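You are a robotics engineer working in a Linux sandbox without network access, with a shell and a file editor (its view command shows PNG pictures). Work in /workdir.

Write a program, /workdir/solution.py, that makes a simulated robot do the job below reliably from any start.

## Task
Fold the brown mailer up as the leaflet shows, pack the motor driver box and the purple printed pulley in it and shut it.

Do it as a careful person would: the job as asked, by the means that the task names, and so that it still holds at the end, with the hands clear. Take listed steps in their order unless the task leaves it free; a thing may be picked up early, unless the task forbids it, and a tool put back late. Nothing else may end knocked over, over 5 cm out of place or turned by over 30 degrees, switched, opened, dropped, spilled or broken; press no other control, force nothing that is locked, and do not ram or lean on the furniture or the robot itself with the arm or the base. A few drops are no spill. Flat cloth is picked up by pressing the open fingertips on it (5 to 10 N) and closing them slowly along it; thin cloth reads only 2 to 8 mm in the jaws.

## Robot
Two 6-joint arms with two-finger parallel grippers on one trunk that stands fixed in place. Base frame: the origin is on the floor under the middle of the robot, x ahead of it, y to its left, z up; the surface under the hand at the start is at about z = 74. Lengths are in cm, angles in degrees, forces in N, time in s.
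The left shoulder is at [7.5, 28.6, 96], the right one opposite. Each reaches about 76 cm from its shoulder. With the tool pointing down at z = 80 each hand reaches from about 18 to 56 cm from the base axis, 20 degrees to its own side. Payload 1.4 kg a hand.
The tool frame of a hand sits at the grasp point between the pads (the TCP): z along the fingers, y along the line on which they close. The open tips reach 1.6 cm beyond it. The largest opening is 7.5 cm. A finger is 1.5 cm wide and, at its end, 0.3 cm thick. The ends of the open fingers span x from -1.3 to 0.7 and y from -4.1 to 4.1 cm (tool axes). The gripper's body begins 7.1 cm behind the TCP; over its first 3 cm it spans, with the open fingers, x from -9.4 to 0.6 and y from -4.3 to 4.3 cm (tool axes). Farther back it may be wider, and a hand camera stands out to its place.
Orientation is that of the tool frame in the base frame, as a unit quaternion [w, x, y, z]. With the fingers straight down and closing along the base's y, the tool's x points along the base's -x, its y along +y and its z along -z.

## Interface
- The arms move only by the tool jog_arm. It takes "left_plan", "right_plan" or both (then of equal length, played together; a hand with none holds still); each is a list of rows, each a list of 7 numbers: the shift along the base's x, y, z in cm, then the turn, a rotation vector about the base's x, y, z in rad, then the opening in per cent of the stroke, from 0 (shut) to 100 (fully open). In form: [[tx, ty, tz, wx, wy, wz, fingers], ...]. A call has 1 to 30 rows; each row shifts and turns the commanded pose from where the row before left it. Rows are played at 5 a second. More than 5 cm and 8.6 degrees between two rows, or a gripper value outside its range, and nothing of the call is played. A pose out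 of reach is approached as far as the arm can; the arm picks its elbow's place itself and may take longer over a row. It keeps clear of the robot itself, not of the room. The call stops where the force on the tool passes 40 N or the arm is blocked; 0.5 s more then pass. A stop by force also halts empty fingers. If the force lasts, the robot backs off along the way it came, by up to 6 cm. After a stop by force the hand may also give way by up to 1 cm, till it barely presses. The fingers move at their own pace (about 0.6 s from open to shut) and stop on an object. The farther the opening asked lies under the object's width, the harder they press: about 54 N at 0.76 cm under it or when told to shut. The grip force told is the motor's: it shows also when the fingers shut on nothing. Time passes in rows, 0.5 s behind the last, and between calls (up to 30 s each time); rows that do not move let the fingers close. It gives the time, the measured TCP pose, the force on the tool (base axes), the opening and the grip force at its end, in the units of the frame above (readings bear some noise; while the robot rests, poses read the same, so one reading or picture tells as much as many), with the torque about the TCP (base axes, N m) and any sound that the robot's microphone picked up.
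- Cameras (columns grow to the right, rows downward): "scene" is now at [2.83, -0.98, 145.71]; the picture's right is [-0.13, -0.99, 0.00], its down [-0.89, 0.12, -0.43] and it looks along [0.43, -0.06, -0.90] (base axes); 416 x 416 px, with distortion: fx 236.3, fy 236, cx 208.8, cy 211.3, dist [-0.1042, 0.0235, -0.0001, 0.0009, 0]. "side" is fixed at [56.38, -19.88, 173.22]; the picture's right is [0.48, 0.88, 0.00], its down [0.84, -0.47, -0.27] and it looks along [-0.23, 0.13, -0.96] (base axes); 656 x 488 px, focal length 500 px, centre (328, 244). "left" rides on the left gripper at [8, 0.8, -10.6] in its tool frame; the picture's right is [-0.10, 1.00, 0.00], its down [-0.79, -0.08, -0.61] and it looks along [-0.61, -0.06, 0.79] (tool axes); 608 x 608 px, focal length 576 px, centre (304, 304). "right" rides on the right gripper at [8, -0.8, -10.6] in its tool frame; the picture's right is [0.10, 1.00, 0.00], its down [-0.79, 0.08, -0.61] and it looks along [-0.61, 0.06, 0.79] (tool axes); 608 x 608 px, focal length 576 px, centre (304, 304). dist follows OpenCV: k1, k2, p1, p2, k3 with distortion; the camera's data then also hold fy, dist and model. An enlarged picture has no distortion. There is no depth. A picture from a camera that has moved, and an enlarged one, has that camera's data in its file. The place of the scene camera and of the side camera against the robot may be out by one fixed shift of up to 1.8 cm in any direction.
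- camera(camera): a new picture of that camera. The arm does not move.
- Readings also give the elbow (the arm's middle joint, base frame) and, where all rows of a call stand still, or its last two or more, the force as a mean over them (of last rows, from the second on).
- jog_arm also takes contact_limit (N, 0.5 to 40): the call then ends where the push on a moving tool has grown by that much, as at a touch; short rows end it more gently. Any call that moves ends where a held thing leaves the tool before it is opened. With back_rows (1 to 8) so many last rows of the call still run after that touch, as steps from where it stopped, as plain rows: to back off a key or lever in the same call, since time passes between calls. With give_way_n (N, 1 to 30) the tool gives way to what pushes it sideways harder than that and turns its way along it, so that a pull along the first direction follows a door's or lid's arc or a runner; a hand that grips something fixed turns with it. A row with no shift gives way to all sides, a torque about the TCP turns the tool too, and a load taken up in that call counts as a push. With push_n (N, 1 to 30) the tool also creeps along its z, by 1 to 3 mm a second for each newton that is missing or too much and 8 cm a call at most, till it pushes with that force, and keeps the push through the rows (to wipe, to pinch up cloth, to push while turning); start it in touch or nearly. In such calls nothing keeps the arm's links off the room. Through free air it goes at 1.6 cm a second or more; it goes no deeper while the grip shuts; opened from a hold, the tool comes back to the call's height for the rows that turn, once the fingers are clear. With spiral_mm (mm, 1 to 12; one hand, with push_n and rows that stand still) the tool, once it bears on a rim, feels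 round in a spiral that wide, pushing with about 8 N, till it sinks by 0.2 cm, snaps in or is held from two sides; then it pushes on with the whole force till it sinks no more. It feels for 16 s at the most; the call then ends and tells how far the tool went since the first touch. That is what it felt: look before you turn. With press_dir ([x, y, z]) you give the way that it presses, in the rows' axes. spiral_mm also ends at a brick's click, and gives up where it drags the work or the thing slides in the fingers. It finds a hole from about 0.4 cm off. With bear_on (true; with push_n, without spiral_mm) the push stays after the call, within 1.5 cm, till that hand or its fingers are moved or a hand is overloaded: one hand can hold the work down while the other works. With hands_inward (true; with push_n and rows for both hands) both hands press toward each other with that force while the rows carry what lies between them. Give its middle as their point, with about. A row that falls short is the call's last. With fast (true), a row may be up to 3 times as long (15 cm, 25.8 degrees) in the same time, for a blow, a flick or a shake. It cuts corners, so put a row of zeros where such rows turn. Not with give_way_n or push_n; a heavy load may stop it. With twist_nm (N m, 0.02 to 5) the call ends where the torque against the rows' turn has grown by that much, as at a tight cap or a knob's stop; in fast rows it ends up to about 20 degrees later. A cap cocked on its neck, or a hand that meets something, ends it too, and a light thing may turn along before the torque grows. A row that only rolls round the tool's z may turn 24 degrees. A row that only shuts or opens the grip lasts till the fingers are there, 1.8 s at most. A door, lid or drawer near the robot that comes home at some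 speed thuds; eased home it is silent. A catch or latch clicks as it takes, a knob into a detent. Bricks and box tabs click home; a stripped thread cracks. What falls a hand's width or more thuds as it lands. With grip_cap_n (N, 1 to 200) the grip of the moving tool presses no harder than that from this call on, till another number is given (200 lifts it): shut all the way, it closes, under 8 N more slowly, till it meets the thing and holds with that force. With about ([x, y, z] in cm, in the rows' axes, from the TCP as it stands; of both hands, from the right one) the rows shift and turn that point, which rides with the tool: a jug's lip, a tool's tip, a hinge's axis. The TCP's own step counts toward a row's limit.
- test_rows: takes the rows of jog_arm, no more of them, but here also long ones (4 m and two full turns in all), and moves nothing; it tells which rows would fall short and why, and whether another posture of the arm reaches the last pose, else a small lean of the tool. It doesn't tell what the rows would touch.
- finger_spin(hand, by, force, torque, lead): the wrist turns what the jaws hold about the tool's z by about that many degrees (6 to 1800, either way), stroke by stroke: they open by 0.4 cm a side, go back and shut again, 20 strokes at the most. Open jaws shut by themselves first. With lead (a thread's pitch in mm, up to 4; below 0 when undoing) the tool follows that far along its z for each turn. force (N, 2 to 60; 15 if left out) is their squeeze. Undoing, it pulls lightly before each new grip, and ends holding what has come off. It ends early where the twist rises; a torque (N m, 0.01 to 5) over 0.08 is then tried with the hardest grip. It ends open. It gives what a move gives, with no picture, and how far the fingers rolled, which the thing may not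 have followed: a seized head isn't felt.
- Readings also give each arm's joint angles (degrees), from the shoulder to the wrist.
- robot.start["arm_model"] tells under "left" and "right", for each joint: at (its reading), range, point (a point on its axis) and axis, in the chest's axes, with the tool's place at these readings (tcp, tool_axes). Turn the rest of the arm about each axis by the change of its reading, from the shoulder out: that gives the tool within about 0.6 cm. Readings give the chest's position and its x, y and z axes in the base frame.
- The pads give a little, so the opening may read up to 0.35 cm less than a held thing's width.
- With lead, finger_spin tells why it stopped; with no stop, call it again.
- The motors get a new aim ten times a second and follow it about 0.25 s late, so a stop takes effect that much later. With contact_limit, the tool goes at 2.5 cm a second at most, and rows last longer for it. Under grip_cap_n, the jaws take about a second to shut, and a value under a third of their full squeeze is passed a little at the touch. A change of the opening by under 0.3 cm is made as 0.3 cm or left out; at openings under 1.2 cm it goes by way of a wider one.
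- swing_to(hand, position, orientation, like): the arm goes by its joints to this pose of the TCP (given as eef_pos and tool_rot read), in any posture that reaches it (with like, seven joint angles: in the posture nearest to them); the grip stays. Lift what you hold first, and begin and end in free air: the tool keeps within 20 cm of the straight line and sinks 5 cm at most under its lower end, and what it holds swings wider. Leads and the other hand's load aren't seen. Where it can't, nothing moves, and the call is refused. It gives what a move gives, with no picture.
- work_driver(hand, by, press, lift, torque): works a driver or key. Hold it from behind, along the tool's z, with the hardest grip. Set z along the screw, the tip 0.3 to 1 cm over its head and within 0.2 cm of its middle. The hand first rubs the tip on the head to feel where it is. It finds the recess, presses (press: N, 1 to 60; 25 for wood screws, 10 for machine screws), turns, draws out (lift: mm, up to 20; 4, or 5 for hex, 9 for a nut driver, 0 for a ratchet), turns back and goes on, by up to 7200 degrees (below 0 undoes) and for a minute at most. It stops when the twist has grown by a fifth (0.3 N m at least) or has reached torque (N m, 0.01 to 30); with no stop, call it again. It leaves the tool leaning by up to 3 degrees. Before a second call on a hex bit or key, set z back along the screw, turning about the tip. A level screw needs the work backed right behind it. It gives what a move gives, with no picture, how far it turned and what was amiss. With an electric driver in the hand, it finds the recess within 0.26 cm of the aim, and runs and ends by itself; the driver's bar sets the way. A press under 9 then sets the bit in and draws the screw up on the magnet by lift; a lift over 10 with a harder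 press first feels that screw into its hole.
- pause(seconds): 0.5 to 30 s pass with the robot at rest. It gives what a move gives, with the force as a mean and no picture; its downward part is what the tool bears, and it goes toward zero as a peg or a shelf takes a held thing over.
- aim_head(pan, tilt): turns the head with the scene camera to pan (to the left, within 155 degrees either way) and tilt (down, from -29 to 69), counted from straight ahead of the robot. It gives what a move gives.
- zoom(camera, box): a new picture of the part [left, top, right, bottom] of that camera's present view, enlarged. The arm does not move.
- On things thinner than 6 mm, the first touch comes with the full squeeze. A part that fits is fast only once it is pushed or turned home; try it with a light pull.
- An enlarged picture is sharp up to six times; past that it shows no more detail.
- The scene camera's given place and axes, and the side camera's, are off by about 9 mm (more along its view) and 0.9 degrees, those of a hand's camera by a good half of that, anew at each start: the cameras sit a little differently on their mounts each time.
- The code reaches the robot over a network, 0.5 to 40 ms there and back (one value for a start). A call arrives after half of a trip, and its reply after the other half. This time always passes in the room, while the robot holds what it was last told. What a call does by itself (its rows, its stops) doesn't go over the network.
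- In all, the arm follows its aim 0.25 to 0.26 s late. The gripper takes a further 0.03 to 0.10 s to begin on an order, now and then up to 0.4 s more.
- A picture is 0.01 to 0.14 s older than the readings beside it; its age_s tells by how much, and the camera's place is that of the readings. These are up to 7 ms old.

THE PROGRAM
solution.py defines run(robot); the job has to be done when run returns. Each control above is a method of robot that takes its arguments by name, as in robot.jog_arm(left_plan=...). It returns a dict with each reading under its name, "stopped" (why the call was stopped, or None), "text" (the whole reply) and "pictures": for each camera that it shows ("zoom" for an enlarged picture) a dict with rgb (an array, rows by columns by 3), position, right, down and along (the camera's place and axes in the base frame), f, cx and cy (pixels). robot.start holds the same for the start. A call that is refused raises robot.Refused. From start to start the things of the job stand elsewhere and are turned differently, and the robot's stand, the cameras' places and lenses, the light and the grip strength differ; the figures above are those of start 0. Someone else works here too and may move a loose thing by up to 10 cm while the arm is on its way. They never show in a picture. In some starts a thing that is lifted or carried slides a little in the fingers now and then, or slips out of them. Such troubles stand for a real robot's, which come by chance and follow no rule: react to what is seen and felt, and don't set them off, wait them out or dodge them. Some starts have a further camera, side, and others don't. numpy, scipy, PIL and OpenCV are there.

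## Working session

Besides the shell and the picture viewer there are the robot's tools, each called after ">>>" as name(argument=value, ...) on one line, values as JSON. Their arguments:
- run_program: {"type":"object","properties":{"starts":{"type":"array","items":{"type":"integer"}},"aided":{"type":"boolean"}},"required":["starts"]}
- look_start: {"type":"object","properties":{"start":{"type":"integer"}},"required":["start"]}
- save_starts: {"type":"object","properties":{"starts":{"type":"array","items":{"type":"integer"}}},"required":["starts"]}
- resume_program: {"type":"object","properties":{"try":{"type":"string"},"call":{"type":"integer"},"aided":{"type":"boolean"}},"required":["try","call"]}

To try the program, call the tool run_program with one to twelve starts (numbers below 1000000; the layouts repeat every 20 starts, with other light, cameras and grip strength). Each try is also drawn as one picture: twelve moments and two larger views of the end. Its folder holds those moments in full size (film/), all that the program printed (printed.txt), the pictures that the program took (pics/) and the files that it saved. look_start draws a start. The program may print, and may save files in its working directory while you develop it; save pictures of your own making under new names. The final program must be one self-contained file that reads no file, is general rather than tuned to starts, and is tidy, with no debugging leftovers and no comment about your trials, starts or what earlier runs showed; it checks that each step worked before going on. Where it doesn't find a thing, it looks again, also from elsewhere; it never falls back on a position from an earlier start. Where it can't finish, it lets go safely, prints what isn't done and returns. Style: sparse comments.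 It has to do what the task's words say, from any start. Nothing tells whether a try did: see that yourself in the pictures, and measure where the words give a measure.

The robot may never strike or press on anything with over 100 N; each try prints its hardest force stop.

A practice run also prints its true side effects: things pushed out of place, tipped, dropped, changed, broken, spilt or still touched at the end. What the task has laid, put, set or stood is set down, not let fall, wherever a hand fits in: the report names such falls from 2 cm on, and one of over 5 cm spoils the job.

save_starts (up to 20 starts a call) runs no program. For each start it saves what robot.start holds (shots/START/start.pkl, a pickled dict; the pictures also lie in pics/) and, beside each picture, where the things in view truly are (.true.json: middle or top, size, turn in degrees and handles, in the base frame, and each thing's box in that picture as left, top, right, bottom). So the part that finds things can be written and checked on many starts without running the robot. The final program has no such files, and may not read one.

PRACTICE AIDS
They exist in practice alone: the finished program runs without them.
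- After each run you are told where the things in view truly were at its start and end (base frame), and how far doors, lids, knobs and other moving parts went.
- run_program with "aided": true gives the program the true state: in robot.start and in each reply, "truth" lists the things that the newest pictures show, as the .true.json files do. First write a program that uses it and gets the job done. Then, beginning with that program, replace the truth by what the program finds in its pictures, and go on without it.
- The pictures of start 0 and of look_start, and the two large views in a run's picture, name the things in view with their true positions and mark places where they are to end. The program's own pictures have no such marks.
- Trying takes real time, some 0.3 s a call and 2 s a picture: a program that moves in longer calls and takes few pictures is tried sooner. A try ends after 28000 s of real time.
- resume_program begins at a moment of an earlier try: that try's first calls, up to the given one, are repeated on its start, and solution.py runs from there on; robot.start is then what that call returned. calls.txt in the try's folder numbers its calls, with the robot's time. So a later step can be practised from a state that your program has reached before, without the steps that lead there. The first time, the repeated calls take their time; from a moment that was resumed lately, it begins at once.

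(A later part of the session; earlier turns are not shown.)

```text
truly, at the end (base frame, cm): brown mailer middle [35.1, -0.2, 74.1], turned -90.0 degrees; motor driver box middle [36.1, 3.6, 75.2], turned -1.0 degrees; brown mailer inside top [35.5, -0.2, 74.3], turned -90.0 degrees; purple printed pulley middle [35.4, -3.7, 75.1], turned 152.0 degrees; brown mailer right wall top middle [35.2, -9.2, 80.1], turned to 83.8 degrees (shut 90.0, open 0.0); brown mailer left wall top middle [35.1, 8.8, 80.1], turned to 82.5 degrees (shut 90.0, open 0.0); brown mailer right front ear middle [32.1, -9.2, 77.0], turned to 89.5 degrees (shut 90.0, open 0.0); brown mailer left front ear middle [32.0, 8.8, 77.0], turned to 89.5 degrees (shut 90.0, open 0.0); brown mailer right outer wall middle [35.2, -9.6, 77.1], turned to 89.6 degrees (shut 90.0, open 0.0); brown mailer left outer wall middle [35.1, 9.1, 77.1], turned to 89.6 degrees (shut 90.0, open 0.0); brown mailer right inner wall middle [35.2, -8.9, 77.2], turned to 95.5 degrees (shut 90.0, open 0.0); brown mailer left inner wall middle [35.1, 8.4, 77.2], turned to 96.8 degrees (shut 90.0, open 0.0); brown mailer right lid wing middle [35.2, -8.5, 77.7], turned to 89.0 degrees (shut 90.0, open 0.0); brown mailer left lid wing middle [35.2, 8.0, 77.7], turned to 89.0 degrees (shut 90.0, open 0.0); brown mailer right back ear middle [38.1, -9.2, 76.9], turned to 89.5 degrees (shut 90.0, open 0.0); napkin middle [59.6, 43.8, 76.2], its own corners [[49.9, 45.8, 75.0], [54.1, 35.5, 74.1], [56.6, 36.9, 74.1], [70.3, 53.3, 74.1]], 23% lying open
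truly, parts that move: brown mailer left front ear turns from 90 (shut) to 0 (open) degrees: -0 at the start, -0 to 161.5 on the way, 89.5 at the end; brown mailer left outer wall turns from 90 (shut) to 0 (open) degrees: -0 at the start, -0 to 90.4 on the way, 89.6 at the end; brown mailer front wall turns from 90 (shut) to 0 (open) degrees: 0 at the start, 0 to 89.9 on the way, 89.3 at the end; brown mailer left wall top turns from 90 (shut) to 0 (open) degrees: 0 at the start, -0.2 to 99.6 on the way, 82.5 at the end; brown mailer left inner wall turns from 90 (shut) to 0 (open) degrees: 0 at the start, 0 to 109.6 on the way, 96.8 at the end; brown mailer left back ear turns from 90 (shut) to 0 (open) degrees: 0 at the start, -49.1 to 155.9 on the way, 89.5 at the end; brown mailer back wall turns from 90 (shut) to 0 (open) degrees: -0 at the start, -0 to 155.4 on the way, 91.1 at the end; brown mailer right front ear turns from 90 (shut) to 0 (open) degrees: -0 at the start, -0 to 160.1 on the way, 89.5 at the end
The mailer is folded, packed and shut.

start 272: the program ran to its end; ended at 576 s after 412 calls; force stops 0; side effects: none; picture: runs/129_start272/film.png
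truly, at the start (base frame, cm): brown mailer middle [40.8, 1.6, 74.1], turned -110.0 degrees; motor driver box middle [51.8, 31.0, 74.9], turned 36.0 degrees; brown mailer inside top [41.1, 1.5, 74.3], turned -110.0 degrees; purple printed pulley middle [54.3, -26.8, 74.8], turned -155.0 degrees; brown mailer front wall middle [32.9, 4.5, 74.1], turned to 0.0 degrees (shut 90.0, open 0.0); brown mailer left front ear middle [36.9, 15.1, 74.1], turned to -0.0 degrees (shut 90.0, open 0.0); brown mailer right front ear middle [29.2, -6.3, 74.1], turned to -0.0 degrees (shut 90.0, open 0.0); brown mailer left outer wall middle [44.9, 13.2, 74.1], turned to -0.0 degrees (shut 90.0, open 0.0); brown mailer left wall top middle [46.0, 16.3, 74.1], turned to 0.0 degrees (shut 90.0, open 0.0); brown mailer left inner wall middle [47.1, 19.3, 74.1], turned to 0.0 degrees (shut 90.0, open 0.0); brown mailer right outer wall middle [36.6, -9.9, 74.1], turned to -0.0 degrees (shut 90.0, open 0.0); brown mailer right wall top middle [35.5, -13.0, 74.1], turned to 0.0 degrees (shut 90.0, open 0.0); brown mailer back wall middle [48.6, -1.2, 74.1], turned to -0.0 degrees (shut 90.0, open 0.0); brown mailer left back ear middle [52.3, 9.5, 74.1], turned to 0.0 degrees (shut 90.0, open 0.0); brown mailer right inner wall middle [34.4, -16.1, 74.1], turned to 0.0 degrees (shut 90.0, open 0.0); brown mailer right back ear middle [44.6, -11.8, 74.1], turned to 0.0 degrees (shut 90.0, open 0.0)
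truly, at the end (base frame, cm): brown mailer middle [34.7, -1.5, 74.1], turned -94.0 degrees; motor driver box middle [36.1, 1.8, 75.2], turned -4.0 degrees; brown mailer inside top [35.1, -1.5, 74.3], turned -94.0 degrees; purple printed pulley middle [35.0, -4.8, 75.1], turned -155.0 degrees; brown mailer right wall top middle [34.1, -10.5, 80.1], turned to 80.8 degrees (shut 90.0, open 0.0); brown mailer left wall top middle [35.3, 7.5, 80.1], turned to 86.7 degrees (shut 90.0, open 0.0); brown mailer right front ear middle [31.0, -10.3, 77.0], turned to 89.5 degrees (shut 90.0, open 0.0); brown mailer right outer wall middle [34.1, -10.8, 77.1], turned to 89.6 degrees (shut 90.0, open 0.0); brown mailer left front ear middle [32.3, 7.7, 77.0], turned to 89.5 degrees (shut 90.0, open 0.0); brown mailer right inner wall middle [34.1, -10.1, 77.3], turned to 98.4 degrees (shut 90.0, open 0.0); brown mailer left outer wall middle [35.3, 7.8, 77.1], turned to 89.5 degrees (shut 90.0, open 0.0); brown mailer right lid wing middle [34.2, -9.7, 77.7], turned to 89.6 degrees (shut 90.0, open 0.0); brown mailer right back ear middle [37.0, -10.7, 76.9], turned to 89.5 degrees (shut 90.0, open 0.0); brown mailer left inner wall middle [35.3, 7.1, 77.2], turned to 92.6 degrees (shut 90.0, open 0.0); brown mailer left lid wing middle [35.4, 6.7, 77.7], turned to 89.0 degrees (shut 90.0, open 0.0); brown mailer left back ear middle [38.3, 7.3, 76.9], turned to 89.5 degrees (shut 90.0, open 0.0)
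truly, parts that move: brown mailer front wall turns from 90 (shut) to 0 (open) degrees: 0 at the start, 0 to 90.2 on the way, 89.3 at the end; brown mailer left front ear turns from 90 (shut) to 0 (open) degrees: -0 at the start, -0 to 160.8 on the way, 89.5 at the end; brown mailer right front ear turns from 90 (shut) to 0 (open) degrees: -0 at the start, -0 to 163.8 on the way, 89.5 at the end; brown mailer left outer wall turns from 90 (shut) to 0 (open) degrees: -0 at the start, -0.3 to 90.4 on the way, 89.5 at the end; brown mailer left wall top turns from 90 (shut) to 0 (open) degrees: 0 at the start, 0 to 99.4 on the way, 86.7 at the end; brown mailer left inner wall turns from 90 (shut) to 0 (open) degrees: 0 at the start, 0 to 110 on the way, 92.6 at the end; brown mailer right outer wall turns from 90 (shut) to 0 (open) degrees: -0 at the start, -0 to 90.4 on the way, 89.6 at the end; brown mailer right wall top turns from 90 (shut) to 0 (open) degrees: 0 at the start, -0.2 to 99.5 on the way, 80.8 at the end
The mailer is folded, packed and shut.

start 273: the program ran to its end; ended at 567 s after 397 calls; force stops 0; side effects: none; picture: runs/129_start273/film.png
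truly, at the start (base frame, cm): brown mailer middle [36.7, -3.3, 74.1], turned -75.0 degrees; motor driver box middle [48.5, 26.4, 74.9], turned -156.0 degrees; brown mailer inside top [37.1, -3.2, 74.3], turned -75.0 degrees; purple printed pulley middle [49.4, -30.6, 74.8], turned 177.0 degrees; napkin middle [59.6, 48.8, 76.2], its own corners [[49.9, 50.8, 75.0], [54.1, 40.5, 74.1], [56.6, 41.9, 74.1], [70.3, 58.3, 74.1]], 23% lying open; brown mailer right inner wall middle [41.5, -21.5, 74.1], turned to 0.0 degrees (shut 90.0, open 0.0); brown mailer right front ear middle [31.7, -16.4, 74.1], turned to -0.0 degrees (shut 90.0, open 0.0); brown mailer right wall top middle [40.7, -18.4, 74.1], turned to 0.0 degrees (shut 90.0, open 0.0); brown mailer left inner wall middle [32.0, 14.9, 74.1], turned to 0.0 degrees (shut 90.0, open 0.0); teal t-shirt middle [61.9, -47.0, 77.5], its own corners (two of the hem, then the upper outer ends) [[53.8, -46.6, 74.2], [61.4, -44.7, 74.1], [63.5, -56.9, 74.1], [55.8, -39.7, 74.3]], the middle of its top edge [71.1, -52.3, 74.2], 17% lying open; brown mailer right outer wall middle [39.8, -15.2, 74.1], turned to -0.0 degrees (shut 90.0, open 0.0); brown mailer left wall top middle [32.8, 11.8, 74.1], turned to 0.0 degrees (shut 90.0, open 0.0)
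truly, at the end (base frame, cm): brown mailer middle [36.0, 0.0, 74.1], turned -91.0 degrees; motor driver box middle [37.1, 3.5, 75.2], turned 176.0 degrees; brown mailer inside top [36.4, 0.0, 74.3], turned -91.0 degrees; purple printed pulley middle [36.3, -3.9, 75.1], turned 177.0 degrees; brown mailer left wall top middle [36.1, 9.0, 80.1], turned to 81.0 degrees (shut 90.0, open 0.0); brown mailer right wall top middle [35.9, -9.0, 80.1], turned to 83.6 degrees (shut 90.0, open 0.0); brown mailer left front ear middle [33.0, 9.0, 77.0], turned to 89.5 degrees (shut 90.0, open 0.0); brown mailer right front ear middle [32.8, -9.0, 77.0], turned to 89.5 degrees (shut 90.0, open 0.0); brown mailer left outer wall middle [36.1, 9.3, 77.1], turned to 89.6 degrees (shut 90.0, open 0.0); brown mailer right outer wall middle [35.9, -9.4, 77.1], turned to 89.6 degrees (shut 90.0, open 0.0); brown mailer left inner wall middle [36.1, 8.6, 77.3], turned to 98.2 degrees (shut 90.0, open 0.0); brown mailer right inner wall middle [35.9, -8.7, 77.2], turned to 95.6 degrees (shut 90.0, open 0.0); brown mailer left lid wing middle [36.2, 8.2, 77.7], turned to 89.9 degrees (shut 90.0, open 0.0); brown mailer right lid wing middle [36.0, -8.3, 77.7], turned to 89.0 degrees (shut 90.0, open 0.0); brown mailer right back ear middle [38.8, -9.1, 76.9], turned to 89.5 degrees (shut 90.0, open 0.0); brown mailer left back ear middle [39.1, 8.9, 76.9], turned to 89.5 degrees (shut 90.0, open 0.0)
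truly, parts that move: brown mailer right inner wall turns from 90 (shut) to 0 (open) degrees: 0 at the start, 0 to 110.6 on the way, 95.6 at the end; brown mailer right front ear turns from 90 (shut) to 0 (open) degrees: -0 at the start, -0 to 160.3 on the way, 89.5 at the end; brown mailer right wall top turns from 90 (shut) to 0 (open) degrees: 0 at the start, 0 to 99.3 on the way, 83.6 at the end; brown mailer left inner wall turns from 90 (shut) to 0 (open) degrees: 0 at the start, 0 to 110.2 on the way, 98.2 at the end; brown mailer right outer wall turns from 90 (shut) to 0 (open) degrees: -0 at the start, -0.5 to 90.4 on the way, 89.6 at the end; brown mailer left wall top turns from 90 (shut) to 0 (open) degrees: 0 at the start, -0.1 to 99.6 on the way, 81 at the end; brown mailer left outer wall turns from 90 (shut) to 0 (open) degrees: -0 at the start, -0 to 90.4 on the way, 89.6 at the end; brown mailer left back ear turns from 90 (shut) to 0 (open) degrees: 0 at the start, -47 to 155.8 on the way, 89.5 at the end
The mailer is folded, packed and shut.

start 274: the program ran to its end; ended at 540 s after 384 calls; force stops 0; side effects: none; picture: runs/129_start274/film.png
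truly, at the start (base frame, cm): brown mailer middle [39.6, 1.4, 74.1], turned -73.0 degrees; motor driver box middle [48.8, 35.6, 74.9], turned -36.0 degrees; brown mailer inside top [39.9, 1.5, 74.3], turned -73.0 degrees; purple printed pulley middle [54.1, -23.8, 74.8], turned -164.0 degrees; brown mailer left front ear middle [28.4, 9.9, 74.1], turned to -0.0 degrees (shut 90.0, open 0.0); brown mailer left outer wall middle [36.0, 13.1, 74.1], turned to -0.0 degrees (shut 90.0, open 0.0); brown mailer left wall top middle [35.1, 16.3, 74.1], turned to 0.0 degrees (shut 90.0, open 0.0); brown mailer left inner wall middle [34.1, 19.4, 74.1], turned to 0.0 degrees (shut 90.0, open 0.0); brown mailer front wall middle [31.6, -1.0, 74.1], turned to 0.0 degrees (shut 90.0, open 0.0); brown mailer left back ear middle [44.2, 14.6, 74.1], turned to 0.0 degrees (shut 90.0, open 0.0); brown mailer back wall middle [47.6, 3.8, 74.1], turned to -0.0 degrees (shut 90.0, open 0.0); brown mailer left lid wing middle [52.5, 16.1, 74.1], turned to 0.0 degrees (shut 90.0, open 0.0); brown mailer right front ear middle [35.0, -11.9, 74.1], turned to -0.0 degrees (shut 90.0, open 0.0); brown mailer lid middle [55.4, 6.1, 74.1], turned to -0.0 degrees (shut 90.0, open 0.0); brown mailer right outer wall middle [43.1, -10.4, 74.1], turned to -0.0 degrees (shut 90.0, open 0.0); brown mailer right back ear middle [50.7, -7.2, 74.1], turned to 0.0 degrees (shut 90.0, open 0.0)
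truly, at the end (base frame, cm): brown mailer middle [34.4, 0.8, 74.1], turned -90.0 degrees; motor driver box middle [35.5, 4.3, 75.2], turned 2.0 degrees; brown mailer inside top [34.8, 0.8, 74.3], turned -90.0 degrees; purple printed pulley middle [34.9, -2.8, 75.1], turned -166.0 degrees; brown mailer left wall top middle [34.3, 9.8, 80.1], turned to 85.4 degrees (shut 90.0, open 0.0); brown mailer right wall top middle [34.5, -8.3, 80.1], turned to 80.8 degrees (shut 90.0, open 0.0); brown mailer left front ear middle [31.3, 9.8, 77.0], turned to 89.5 degrees (shut 90.0, open 0.0); brown mailer left outer wall middle [34.3, 10.1, 77.1], turned to 89.5 degrees (shut 90.0, open 0.0); brown mailer right front ear middle [31.4, -8.3, 77.0], turned to 89.5 degrees (shut 90.0, open 0.0); brown mailer right outer wall middle [34.5, -8.6, 77.1], turned to 89.6 degrees (shut 90.0, open 0.0); brown mailer left inner wall middle [34.4, 9.4, 77.2], turned to 93.9 degrees (shut 90.0, open 0.0); brown mailer left lid wing middle [34.4, 9.0, 77.7], turned to 89.0 degrees (shut 90.0, open 0.0); brown mailer right inner wall middle [34.5, -7.9, 77.3], turned to 98.4 degrees (shut 90.0, open 0.0); brown mailer left back ear middle [37.3, 9.8, 76.9], turned to 89.5 degrees (shut 90.0, open 0.0); brown mailer right lid wing middle [34.6, -7.5, 77.7], turned to 89.0 degrees (shut 90.0, open 0.0); brown mailer right back ear middle [37.4, -8.2, 76.9], turned to 89.5 degrees (shut 90.0, open 0.0)
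truly, parts that move: brown mailer left front ear turns from 90 (shut) to 0 (open) degrees: -0 at the start, -0 to 162 on the way, 89.5 at the end; brown mailer left outer wall turns from 90 (shut) to 0 (open) degrees: -0 at the start, -0.5 to 90.4 on the way, 89.5 at the end; brown mailer left wall top turns from 90 (shut) to 0 (open) degrees: 0 at the start, 0 to 99.2 on the way, 85.4 at the end; brown mailer left inner wall turns from 90 (shut) to 0 (open) degrees: 0 at the start, 0 to 110.4 on the way, 93.9 at the end; brown mailer front wall turns from 90 (shut) to 0 (open) degrees: 0 at the start, 0 to 89.8 on the way, 89.3 at the end; brown mailer left back ear turns from 90 (shut) to 0 (open) degrees: 0 at the start, -49.3 to 157.1 on the way, 89.5 at the end; brown mailer back wall turns from 90 (shut) to 0 (open) degrees: -0 at the start, -0 to 155.6 on the way, 91.1 at the end; brown mailer left lid wing turns from 90 (shut) to 0 (open) degrees: 0 at the start, -18.7 to 166.2 on the way, 89 at the end
The mailer is folded, packed and shut.

start 275: the program ran to its end; ended at 547 s after 381 calls; force stops 0; side effects: none; picture: runs/129_start275/film.png
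truly, at the start (base frame, cm): brown mailer middle [39.2, -10.5, 74.1], turned -90.0 degrees; motor driver box middle [55.6, 24.6, 74.9], turned -13.0 degrees; brown mailer inside top [39.6, -10.5, 74.3], turned -90.0 degrees; purple printed pulley middle [57.1, -39.5, 74.8], turned 163.0 degrees; brown mailer left inner wall middle [39.2, 8.4, 74.1], turned to 0.0 degrees (shut 90.0, open 0.0); brown mailer left wall top middle [39.2, 5.1, 74.1], turned to 0.0 degrees (shut 90.0, open 0.0); brown mailer left front ear middle [31.0, 0.9, 74.1], turned to -0.0 degrees (shut 90.0, open 0.0); brown mailer left outer wall middle [39.2, 1.8, 74.1], turned to -0.0 degrees (shut 90.0, open 0.0); brown mailer left back ear middle [47.4, 0.9, 74.1], turned to 0.0 degrees (shut 90.0, open 0.0); brown mailer front wall middle [30.9, -10.5, 74.1], turned to 0.0 degrees (shut 90.0, open 0.0); brown mailer back wall middle [47.5, -10.4, 74.1], turned to -0.0 degrees (shut 90.0, open 0.0); brown mailer left lid wing middle [55.8, -0.1, 74.1], turned to 0.0 degrees (shut 90.0, open 0.0); brown mailer right inner wall middle [39.2, -29.3, 74.1], turned to 0.0 degrees (shut 90.0, open 0.0); brown mailer lid middle [55.7, -10.4, 74.1], turned to -0.0 degrees (shut 90.0, open 0.0); brown mailer right front ear middle [31.0, -21.8, 74.1], turned to -0.0 degrees (shut 90.0, open 0.0); brown mailer right outer wall middle [39.2, -22.8, 74.1], turned to -0.0 degrees (shut 90.0, open 0.0)
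truly, at the end (base frame, cm): brown mailer middle [35.1, 0.4, 74.1], turned -89.0 degrees; motor driver box middle [36.0, 4.2, 75.2], turned 1.0 degrees; brown mailer inside top [35.5, 0.4, 74.3], turned -89.0 degrees; purple printed pulley middle [35.3, -3.0, 75.1], turned -179.0 degrees; brown mailer left wall top middle [35.0, 9.4, 80.1], turned to 81.0 degrees (shut 90.0, open 0.0); brown mailer right wall top middle [35.2, -8.6, 80.1], turned to 84.9 degrees (shut 90.0, open 0.0); brown mailer left front ear middle [31.9, 9.4, 77.0], turned to 89.5 degrees (shut 90.0, open 0.0); brown mailer left outer wall middle [35.0, 9.8, 77.1], turned to 89.6 degrees (shut 90.0, open 0.0); brown mailer right front ear middle [32.2, -8.6, 77.0], turned to 89.5 degrees (shut 90.0, open 0.0); brown mailer right outer wall middle [35.3, -8.9, 77.1], turned to 89.5 degrees (shut 90.0, open 0.0); brown mailer left inner wall middle [35.0, 9.1, 77.3], turned to 98.3 degrees (shut 90.0, open 0.0); brown mailer left lid wing middle [35.1, 8.7, 77.7], turned to 89.0 degrees (shut 90.0, open 0.0); brown mailer left back ear middle [37.9, 9.5, 76.9], turned to 89.5 degrees (shut 90.0, open 0.0); brown mailer right inner wall middle [35.2, -8.2, 77.2], turned to 94.4 degrees (shut 90.0, open 0.0); brown mailer right lid wing middle [35.3, -7.8, 77.7], turned to 89.0 degrees (shut 90.0, open 0.0); brown mailer right back ear middle [38.2, -8.6, 76.9], turned to 89.5 degrees (shut 90.0, open 0.0)
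truly, parts that move: brown mailer left inner wall turns from 90 (shut) to 0 (open) degrees: 0 at the start, 0 to 109.6 on the way, 98.3 at the end; brown mailer left wall top turns from 90 (shut) to 0 (open) degrees: 0 at the start, -0.2 to 99.4 on the way, 81 at the end; brown mailer left front ear turns from 90 (shut) to 0 (open) degrees: -0 at the start, -0 to 162.2 on the way, 89.5 at the end; brown mailer left outer wall turns from 90 (shut) to 0 (open) degrees: -0 at the start, -0 to 90.4 on the way, 89.6 at the end; brown mailer left back ear turns from 90 (shut) to 0 (open) degrees: 0 at the start, -45.2 to 153.2 on the way, 89.5 at the end; brown mailer front wall turns from 90 (shut) to 0 (open) degrees: 0 at the start, 0 to 90.3 on the way, 89.2 at the end; brown mailer back wall turns from 90 (shut) to 0 (open) degrees: -0 at the start, -0 to 154.1 on the way, 91.2 at the end; brown mailer left lid wing turns from 90 (shut) to 0 (open) degrees: 0 at the start, 0 to 165.9 on the way, 89 at the end
The mailer is folded, packed and shut.

start 276: the program ran to its end; ended at 577 s after 401 calls; force stops 0; side effects: none; picture: runs/129_start276/film.png
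truly, at the start (base frame, cm): brown mailer middle [34.7, 5.8, 74.1], turned -69.0 degrees; motor driver box middle [45.6, 35.2, 74.9], turned 73.0 degrees; brown mailer inside top [35.0, 5.9, 74.3], turned -69.0 degrees; purple printed pulley middle [45.8, -22.9, 74.8], turned -166.0 degrees; brown mailer right front ear middle [31.0, -7.8, 74.1], turned to -0.0 degrees (shut 90.0, open 0.0); brown mailer front wall middle [26.9, 2.8, 74.1], turned to 0.0 degrees (shut 90.0, open 0.0); brown mailer right outer wall middle [39.0, -5.7, 74.1], turned to -0.0 degrees (shut 90.0, open 0.0); brown mailer right wall top middle [40.2, -8.8, 74.1], turned to 0.0 degrees (shut 90.0, open 0.0); brown mailer right inner wall middle [41.3, -11.8, 74.1], turned to 0.0 degrees (shut 90.0, open 0.0); brown mailer right back ear middle [46.4, -1.9, 74.1], turned to 0.0 degrees (shut 90.0, open 0.0); brown mailer left front ear middle [22.9, 13.5, 74.1], turned to -0.0 degrees (shut 90.0, open 0.0); brown mailer back wall middle [42.5, 8.7, 74.1], turned to -0.0 degrees (shut 90.0, open 0.0); brown mailer left outer wall middle [30.3, 17.3, 74.1], turned to -0.0 degrees (shut 90.0, open 0.0); brown mailer left wall top middle [29.1, 20.3, 74.1], turned to 0.0 degrees (shut 90.0, open 0.0); brown mailer left inner wall middle [28.0, 23.4, 74.1], turned to 0.0 degrees (shut 90.0, open 0.0); brown mailer left back ear middle [38.3, 19.3, 74.1], turned to 0.0 degrees (shut 90.0, open 0.0)
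truly, at the end (base frame, cm): brown mailer middle [32.5, 0.5, 74.1], turned -90.0 degrees; motor driver box middle [33.6, 3.9, 75.2], turned 1.0 degrees; brown mailer inside top [32.9, 0.5, 74.3], turned -90.0 degrees; purple printed pulley middle [32.7, -3.7, 75.1], turned 177.0 degrees; teal t-shirt middle [56.9, -42.0, 77.5], its own corners (two of the hem, then the upper outer ends) [[48.8, -41.6, 74.2], [56.4, -39.7, 74.1], [58.5, -51.9, 74.1], [50.8, -34.7, 74.3]], the middle of its top edge [66.1, -47.3, 74.2], 17% lying open; brown mailer right wall top middle [32.5, -8.5, 80.1], turned to 79.6 degrees (shut 90.0, open 0.0); brown mailer left wall top middle [32.4, 9.5, 80.1], turned to 85.2 degrees (shut 90.0, open 0.0); brown mailer right front ear middle [29.5, -8.5, 77.0], turned to 89.5 degrees (shut 90.0, open 0.0); brown mailer right outer wall middle [32.5, -8.8, 77.1], turned to 89.6 degrees (shut 90.0, open 0.0); brown mailer left front ear middle [29.3, 9.5, 77.0], turned to 89.5 degrees (shut 90.0, open 0.0); brown mailer left outer wall middle [32.4, 9.9, 77.1], turned to 89.5 degrees (shut 90.0, open 0.0); brown mailer right inner wall middle [32.5, -8.1, 77.3], turned to 99.6 degrees (shut 90.0, open 0.0); brown mailer right lid wing middle [32.6, -7.7, 77.7], turned to 89.0 degrees (shut 90.0, open 0.0); brown mailer left inner wall middle [32.4, 9.2, 77.2], turned to 94.1 degrees (shut 90.0, open 0.0); brown mailer right back ear middle [35.5, -8.5, 76.9], turned to 89.5 degrees (shut 90.0, open 0.0); brown mailer left lid wing middle [32.5, 8.8, 77.7], turned to 89.0 degrees (shut 90.0, open 0.0)
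truly, parts that move: brown mailer right front ear turns from 90 (shut) to 0 (open) degrees: -0 at the start, -0 to 163.5 on the way, 89.5 at the end; brown mailer front wall turns from 90 (shut) to 0 (open) degrees: 0 at the start, 0 to 89.8 on the way, 89.3 at the end; brown mailer right outer wall turns from 90 (shut) to 0 (open) degrees: -0 at the start, -0 to 90.4 on the way, 89.6 at the end; brown mailer right wall top turns from 90 (shut) to 0 (open) degrees: 0 at the start, -0.2 to 99.2 on the way, 79.6 at the end; brown mailer right inner wall turns from 90 (shut) to 0 (open) degrees: 0 at the start, 0 to 117.9 on the way, 99.6 at the end; brown mailer right back ear turns from 90 (shut) to 0 (open) degrees: 0 at the start, -51.1 to 151.7 on the way, 89.5 at the end; brown mailer left front ear turns from 90 (shut) to 0 (open) degrees: -0 at the start, -0 to 160.9 on the way, 89.5 at the end; brown mailer back wall turns from 90 (shut) to 0 (open) degrees: -0 at the start, -0 to 156.1 on the way, 91.1 at the end
The mailer is folded, packed and shut.

start 277: the program ran to its end; ended at 373 s after 252 calls; force stops 0; side effects: none; picture: runs/129_start277/film.png
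truly, at the start (base frame, cm): brown mailer middle [30.2, -12.8, 74.1], turned -88.0 degrees; motor driver box middle [39.1, 21.2, 74.9], turned -29.0 degrees; brown mailer inside top [30.6, -12.8, 74.3], turned -88.0 degrees; purple printed pulley middle [46.4, -39.6, 74.8], turned 173.0 degrees; brown mailer left wall top middle [29.7, 2.8, 74.1], turned to 0.0 degrees (shut 90.0, open 0.0); brown mailer left inner wall middle [29.6, 6.0, 74.1], turned to 0.0 degrees (shut 90.0, open 0.0); brown mailer left outer wall middle [29.8, -0.5, 74.1], turned to -0.0 degrees (shut 90.0, open 0.0); brown mailer left front ear middle [21.6, -1.7, 74.1], turned to -0.0 degrees (shut 90.0, open 0.0); brown mailer left back ear middle [38.0, -1.1, 74.1], turned to 0.0 degrees (shut 90.0, open 0.0); brown mailer front wall middle [21.9, -13.1, 74.1], turned to 0.0 degrees (shut 90.0, open 0.0); brown mailer left lid wing middle [46.4, -1.9, 74.1], turned to 0.0 degrees (shut 90.0, open 0.0); brown mailer back wall middle [38.6, -12.5, 74.1], turned to -0.0 degrees (shut 90.0, open 0.0); brown mailer lid middle [46.7, -12.2, 74.1], turned to -0.0 degrees (shut 90.0, open 0.0); brown mailer right front ear middle [22.4, -24.4, 74.1], turned to -0.0 degrees (shut 90.0, open 0.0); brown mailer right outer wall middle [30.6, -25.1, 74.1], turned to -0.0 degrees (shut 90.0, open 0.0); brown mailer right inner wall middle [30.8, -31.6, 74.1], turned to 0.0 degrees (shut 90.0, open 0.0)
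truly, at the end (base frame, cm): brown mailer middle [39.6, -8.4, 74.1], turned -91.0 degrees; motor driver box middle [39.1, 21.2, 74.9], turned -29.0 degrees; brown mailer inside top [40.0, -8.4, 74.3], turned -91.0 degrees; purple printed pulley middle [46.4, -39.6, 74.8], turned 173.0 degrees; brown mailer right lid wing middle [45.1, -18.8, 85.3], turned to 1.3 degrees (shut 90.0, open 0.0); brown mailer right wall top middle [39.5, -17.4, 80.1], turned to 80.1 degrees (shut 90.0, open 0.0); brown mailer right front ear middle [36.4, -17.3, 77.0], turned to 89.5 degrees (shut 90.0, open 0.0); brown mailer right outer wall middle [39.5, -17.7, 77.1], turned to 89.6 degrees (shut 90.0, open 0.0); brown mailer right inner wall middle [39.5, -17.0, 77.3], turned to 99.1 degrees (shut 90.0, open 0.0); brown mailer right back ear middle [42.6, -17.4, 77.0], turned to 89.5 degrees (shut 90.0, open 0.0); napkin middle [54.6, 38.8, 76.2], its own corners [[44.9, 40.8, 75.0], [49.1, 30.5, 74.1], [51.6, 31.9, 74.1], [65.3, 48.3, 74.1]], 23% lying open; brown mailer tuck flap middle [45.3, -8.4, 93.1], turned to 0.1 degrees (shut 90.0, open 0.0); brown mailer front wall middle [34.1, -8.3, 77.1], turned to 88.5 degrees (shut 90.0, open 0.0); brown mailer lid middle [45.2, -8.4, 85.3], turned to 1.0 degrees (shut 90.0, open 0.0); teal t-shirt middle [56.9, -57.0, 77.5], its own corners (two of the hem, then the upper outer ends) [[48.8, -56.6, 74.2], [56.4, -54.7, 74.1], [58.5, -66.9, 74.1], [50.8, -49.7, 74.3]], the middle of its top edge [66.1, -62.3, 74.2], 17% lying open; brown mailer back wall middle [45.1, -8.4, 77.1], turned to 88.4 degrees (shut 90.0, open 0.0)
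truly, parts that move: brown mailer left wall top turns from 90 (shut) to 0 (open) degrees: 0 at the start, -0.2 to 99.4 on the way, 69.7 at the end; brown mailer left inner wall turns from 90 (shut) to 0 (open) degrees: 0 at the start, 0 to 110.8 on the way, 108.4 at the end; brown mailer left outer wall turns from 90 (shut) to 0 (open) degrees: -0 at the start, -0 to 90.4 on the way, 89.8 at the end; brown mailer left front ear turns from 90 (shut) to 0 (open) degrees: -0 at the start, -0 to 163.7 on the way, 89.5 at the end; brown mailer left back ear turns from 90 (shut) to 0 (open) degrees: 0 at the start, -47.1 to 157.4 on the way, 89.5 at the end; brown mailer front wall turns from 90 (shut) to 0 (open) degrees: 0 at the start, 0 to 88.7 on the way, 88.5 at the end; brown mailer left lid wing turns from 90 (shut) to 0 (open) degrees: 0 at the start, 0 to 0.2 on the way, 0.1 at the end; brown mailer back wall turns from 90 (shut) to 0 (open) degrees: -0 at the start, -0 to 154.7 on the way, 88.4 at the end
Stopped: the mailer is not to be seen as it should stand. Not done: fold and lock the second side wall; pack the motor driver box; pack the purple printed pulley; shut the mailer.

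start 278: the program ran to its end; ended at 574 s after 405 calls; force stops 0; side effects: none; picture: runs/129_start278/film.png
truly, at the start (base frame, cm): brown mailer middle [32.0, -2.1, 74.1], turned -119.0 degrees; motor driver box middle [41.3, 27.0, 74.9], turned -141.0 degrees; brown mailer inside top [32.3, -2.3, 74.3], turned -119.0 degrees; purple printed pulley middle [44.2, -35.9, 74.8], turned -170.0 degrees; brown mailer right lid wing middle [41.4, -19.3, 74.1], turned to 0.0 degrees (shut 90.0, open 0.0); brown mailer right back ear middle [33.6, -16.0, 74.1], turned to 0.0 degrees (shut 90.0, open 0.0); brown mailer left front ear middle [30.4, 11.8, 74.1], turned to -0.0 degrees (shut 90.0, open 0.0); brown mailer left outer wall middle [38.0, 8.6, 74.1], turned to -0.0 degrees (shut 90.0, open 0.0); brown mailer left wall top middle [39.6, 11.5, 74.1], turned to 0.0 degrees (shut 90.0, open 0.0); brown mailer left inner wall middle [41.2, 14.3, 74.1], turned to 0.0 degrees (shut 90.0, open 0.0); brown mailer right wall top middle [24.3, -15.7, 74.1], turned to 0.0 degrees (shut 90.0, open 0.0); brown mailer right inner wall middle [22.8, -18.5, 74.1], turned to 0.0 degrees (shut 90.0, open 0.0); brown mailer right outer wall middle [25.9, -12.8, 74.1], turned to -0.0 degrees (shut 90.0, open 0.0); brown mailer front wall middle [24.7, 2.0, 74.1], turned to 0.0 degrees (shut 90.0, open 0.0); brown mailer lid middle [46.4, -10.2, 74.1], turned to -0.0 degrees (shut 90.0, open 0.0); brown mailer back wall middle [39.3, -6.2, 74.1], turned to -0.0 degrees (shut 90.0, open 0.0)
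truly, at the end (base frame, cm): brown mailer middle [34.0, -0.5, 74.1], turned -89.0 degrees; motor driver box middle [35.1, 3.4, 75.2], turned 180.0 degrees; brown mailer inside top [34.4, -0.5, 74.3], turned -89.0 degrees; purple printed pulley middle [34.6, -3.9, 75.1], turned -155.0 degrees; napkin middle [54.6, 43.8, 76.2], its own corners [[44.9, 45.8, 75.0], [49.1, 35.5, 74.1], [51.6, 37.0, 74.1], [65.3, 53.4, 74.1]], 23% lying open; brown mailer right wall top middle [34.1, -9.6, 80.1], turned to 85.7 degrees (shut 90.0, open 0.0); brown mailer left wall top middle [33.9, 8.5, 80.1], turned to 79.6 degrees (shut 90.0, open 0.0); brown mailer right front ear middle [31.1, -9.6, 77.0], turned to 89.5 degrees (shut 90.0, open 0.0); brown mailer right outer wall middle [34.1, -9.9, 77.1], turned to 89.5 degrees (shut 90.0, open 0.0); brown mailer right inner wall middle [34.1, -9.2, 77.2], turned to 93.6 degrees (shut 90.0, open 0.0); brown mailer left front ear middle [30.8, 8.4, 77.0], turned to 89.5 degrees (shut 90.0, open 0.0); brown mailer right lid wing middle [34.2, -8.8, 77.7], turned to 89.0 degrees (shut 90.0, open 0.0); brown mailer left outer wall middle [33.9, 8.8, 77.1], turned to 89.6 degrees (shut 90.0, open 0.0); teal t-shirt middle [56.9, -52.0, 77.5], its own corners (two of the hem, then the upper outer ends) [[48.8, -51.5, 74.2], [56.4, -49.7, 74.1], [58.5, -61.8, 74.1], [50.8, -44.7, 74.3]], the middle of its top edge [66.1, -57.3, 74.2], 17% lying open; brown mailer right back ear middle [37.1, -9.5, 76.9], turned to 89.5 degrees (shut 90.0, open 0.0); brown mailer left inner wall middle [33.9, 8.1, 77.3], turned to 99.6 degrees (shut 90.0, open 0.0)
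truly, parts that move: brown mailer right lid wing turns from 90 (shut) to 0 (open) degrees: 0 at the start, -18.1 to 165.8 on the way, 89 at the end; brown mailer right back ear turns from 90 (shut) to 0 (open) degrees: 0 at the start, -50.3 to 155.5 on the way, 89.5 at the end; brown mailer left front ear turns from 90 (shut) to 0 (open) degrees: -0 at the start, -0 to 161.8 on the way, 89.5 at the end; brown mailer left outer wall turns from 90 (shut) to 0 (open) degrees: -0 at the start, -0 to 90.4 on the way, 89.6 at the end; brown mailer left wall top turns from 90 (shut) to 0 (open) degrees: 0 at the start, -0.2 to 99.6 on the way, 79.6 at the end; brown mailer left inner wall turns from 90 (shut) to 0 (open) degrees: 0 at the start, 0 to 119.2 on the way, 99.6 at the end; brown mailer right wall top turns from 90 (shut) to 0 (open) degrees: 0 at the start, 0 to 99.3 on the way, 85.7 at the end; brown mailer right inner wall turns from 90 (shut) to 0 (open) degrees: 0 at the start, 0 to 109.9 on the way, 93.6 at the end
The mailer is folded, packed and shut.

start 279: the program ran to its end; ended at 576 s after 402 calls; force stops 0; side effects: none; picture: runs/129_start279/film.png
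truly, at the start (base frame, cm): brown mailer middle [33.7, -4.8, 74.1], turned -75.0 degrees; motor driver box middle [44.7, 31.3, 74.9], turned 139.0 degrees; brown mailer inside top [34.1, -4.7, 74.3], turned -75.0 degrees; purple printed pulley middle [50.4, -27.6, 74.8], turned 144.0 degrees; brown mailer left inner wall middle [28.9, 13.4, 74.1], turned to 0.0 degrees (shut 90.0, open 0.0); brown mailer left back ear middle [38.8, 8.3, 74.1], turned to 0.0 degrees (shut 90.0, open 0.0); brown mailer left wall top middle [29.7, 10.3, 74.1], turned to 0.0 degrees (shut 90.0, open 0.0); brown mailer left outer wall middle [30.6, 7.1, 74.1], turned to -0.0 degrees (shut 90.0, open 0.0); brown mailer left lid wing middle [47.1, 9.5, 74.1], turned to 0.0 degrees (shut 90.0, open 0.0); brown mailer left front ear middle [22.9, 4.2, 74.1], turned to -0.0 degrees (shut 90.0, open 0.0); brown mailer back wall middle [41.8, -2.6, 74.1], turned to -0.0 degrees (shut 90.0, open 0.0); brown mailer lid middle [49.7, -0.6, 74.1], turned to -0.0 degrees (shut 90.0, open 0.0); brown mailer front wall middle [25.6, -6.9, 74.1], turned to 0.0 degrees (shut 90.0, open 0.0); brown mailer tuck flap middle [57.3, 1.4, 74.1], turned to -0.0 degrees (shut 90.0, open 0.0); brown mailer right back ear middle [44.5, -13.7, 74.1], turned to 0.0 degrees (shut 90.0, open 0.0); brown mailer right lid wing middle [52.4, -10.6, 74.1], turned to 0.0 degrees (shut 90.0, open 0.0)
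truly, at the end (base frame, cm): brown mailer middle [33.9, 1.3, 74.1], turned -90.0 degrees; motor driver box middle [34.6, 4.8, 75.2], turned -179.0 degrees; brown mailer inside top [34.3, 1.3, 74.3], turned -90.0 degrees; purple printed pulley middle [34.1, -2.5, 75.1], turned 143.0 degrees; brown mailer left wall top middle [33.9, 10.3, 80.1], turned to 83.6 degrees (shut 90.0, open 0.0); brown mailer right wall top middle [34.0, -7.7, 80.1], turned to 79.7 degrees (shut 90.0, open 0.0); brown mailer left front ear middle [30.8, 10.3, 77.0], turned to 89.5 degrees (shut 90.0, open 0.0); brown mailer left outer wall middle [33.9, 10.7, 77.1], turned to 89.6 degrees (shut 90.0, open 0.0); brown mailer left inner wall middle [33.9, 9.9, 77.2], turned to 95.7 degrees (shut 90.0, open 0.0); brown mailer right front ear middle [30.9, -7.7, 77.0], turned to 89.5 degrees (shut 90.0, open 0.0); brown mailer right outer wall middle [34.0, -8.0, 77.1], turned to 89.6 degrees (shut 90.0, open 0.0); brown mailer left lid wing middle [34.0, 9.5, 77.7], turned to 89.0 degrees (shut 90.0, open 0.0); brown mailer left back ear middle [36.9, 10.3, 76.9], turned to 89.5 degrees (shut 90.0, open 0.0); brown mailer right inner wall middle [34.0, -7.3, 77.3], turned to 99.5 degrees (shut 90.0, open 0.0); brown mailer right lid wing middle [34.1, -6.9, 77.7], turned to 89.0 degrees (shut 90.0, open 0.0); brown mailer right back ear middle [37.0, -7.7, 76.9], turned to 89.5 degrees (shut 90.0, open 0.0)
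truly, parts that move: brown mailer left inner wall turns from 90 (shut) to 0 (open) degrees: 0 at the start, 0 to 112.8 on the way, 95.7 at the end; brown mailer left back ear turns from 90 (shut) to 0 (open) degrees: 0 at the start, -47.4 to 151.5 on the way, 89.5 at the end; brown mailer left wall top turns from 90 (shut) to 0 (open) degrees: 0 at the start, 0 to 84.6 on the way, 83.6 at the end; brown mailer left outer wall turns from 90 (shut) to 0 (open) degrees: -0 at the start, -0.5 to 90.4 on the way, 89.6 at the end; brown mailer left lid wing turns from 90 (shut) to 0 (open) degrees: 0 at the start, -17.9 to 166.9 on the way, 89 at the end; brown mailer left front ear turns from 90 (shut) to 0 (open) degrees: -0 at the start, -0 to 165.3 on the way, 89.5 at the end; brown mailer back wall turns from 90 (shut) to 0 (open) degrees: -0 at the start, -0 to 154.9 on the way, 91.2 at the end; brown mailer lid turns from 90 (shut) to 0 (open) degrees: -0 at the start, -1.7 to 91.3 on the way, 91.3 at the end
The mailer is folded, packed and shut.

start 280: the program ran to its end; ended at 594 s after 404 calls; force stops 0; side effects: none; picture: runs/129_start280/film.png
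truly, at the start (base frame, cm): brown mailer middle [30.0, -4.5, 74.1], turned -104.0 degrees; motor driver box middle [47.5, 23.6, 74.9], turned 25.0 degrees; brown mailer inside top [30.4, -4.6, 74.3], turned -104.0 degrees; purple printed pulley middle [46.8, -41.5, 74.8], turned -176.0 degrees; brown mailer left outer wall middle [33.0, 7.4, 74.1], turned to -0.0 degrees (shut 90.0, open 0.0); brown mailer left wall top middle [33.8, 10.6, 74.1], turned to 0.0 degrees (shut 90.0, open 0.0); brown mailer left inner wall middle [34.6, 13.8, 74.1], turned to 0.0 degrees (shut 90.0, open 0.0); brown mailer left front ear middle [24.8, 8.5, 74.1], turned to -0.0 degrees (shut 90.0, open 0.0); brown mailer left back ear middle [40.7, 4.5, 74.1], turned to 0.0 degrees (shut 90.0, open 0.0); brown mailer right outer wall middle [27.0, -16.4, 74.1], turned to -0.0 degrees (shut 90.0, open 0.0); brown mailer right wall top middle [26.2, -19.6, 74.1], turned to 0.0 degrees (shut 90.0, open 0.0); brown mailer right back ear middle [35.2, -17.5, 74.1], turned to 0.0 degrees (shut 90.0, open 0.0); brown mailer right inner wall middle [25.4, -22.7, 74.1], turned to 0.0 degrees (shut 90.0, open 0.0); brown mailer front wall middle [21.9, -2.5, 74.1], turned to 0.0 degrees (shut 90.0, open 0.0); brown mailer back wall middle [38.1, -6.5, 74.1], turned to -0.0 degrees (shut 90.0, open 0.0); brown mailer right front ear middle [19.3, -13.5, 74.1], turned to -0.0 degrees (shut 90.0, open 0.0)
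truly, at the end (base frame, cm): brown mailer middle [33.9, -0.3, 74.1], turned -89.0 degrees; motor driver box middle [34.8, 3.4, 75.2], turned -1.0 degrees; brown mailer inside top [34.3, -0.3, 74.3], turned -89.0 degrees; purple printed pulley middle [34.2, -3.5, 75.1], turned -162.0 degrees; napkin middle [54.6, 38.8, 76.2], its own corners [[44.9, 40.8, 75.0], [49.1, 30.5, 74.1], [51.6, 31.9, 74.1], [65.3, 48.3, 74.1]], 23% lying open; brown mailer right wall top middle [34.1, -9.3, 80.1], turned to 88.7 degrees (shut 90.0, open 0.0); brown mailer left wall top middle [33.7, 8.7, 80.1], turned to 81.0 degrees (shut 90.0, open 0.0); brown mailer right front ear middle [31.1, -9.4, 77.0], turned to 89.5 degrees (shut 90.0, open 0.0); brown mailer right outer wall middle [34.1, -9.7, 77.1], turned to 89.5 degrees (shut 90.0, open 0.0); brown mailer right inner wall middle [34.1, -8.9, 77.2], turned to 90.6 degrees (shut 90.0, open 0.0); brown mailer left front ear middle [30.6, 8.6, 77.0], turned to 89.5 degrees (shut 90.0, open 0.0); brown mailer left outer wall middle [33.7, 9.0, 77.1], turned to 89.6 degrees (shut 90.0, open 0.0); brown mailer right lid wing middle [34.2, -8.5, 77.7], turned to 89.0 degrees (shut 90.0, open 0.0); brown mailer right back ear middle [37.1, -9.2, 76.9], turned to 89.5 degrees (shut 90.0, open 0.0); brown mailer left inner wall middle [33.7, 8.3, 77.3], turned to 98.3 degrees (shut 90.0, open 0.0); brown mailer left lid wing middle [33.8, 7.9, 77.7], turned to 90.2 degrees (shut 90.0, open 0.0)
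truly, parts that move: brown mailer left outer wall turns from 90 (shut) to 0 (open) degrees: -0 at the start, -0 to 90.4 on the way, 89.6 at the end; brown mailer left wall top turns from 90 (shut) to 0 (open) degrees: 0 at the start, -0.2 to 99.4 on the way, 81 at the end; brown mailer left inner wall turns from 90 (shut) to 0 (open) degrees: 0 at the start, 0 to 117.2 on the way, 98.3 at the end; brown mailer left front ear turns from 90 (shut) to 0 (open) degrees: -0 at the start, -0 to 162.4 on the way, 89.5 at the end; brown mailer left back ear turns from 90 (shut) to 0 (open) degrees: 0 at the start, -49 to 154.6 on the way, 89.5 at the end; brown mailer right outer wall turns from 90 (shut) to 0 (open) degrees: -0 at the start, -0.4 to 90.4 on the way, 89.5 at the end; brown mailer right wall top turns from 90 (shut) to 0 (open) degrees: 0 at the start, 0 to 99.4 on the way, 88.7 at the end; brown mailer right back ear turns from 90 (shut) to 0 (open) degrees: 0 at the start, -49 to 158.6 on the way, 89.5 at the end
The mailer is folded, packed and shut.
```

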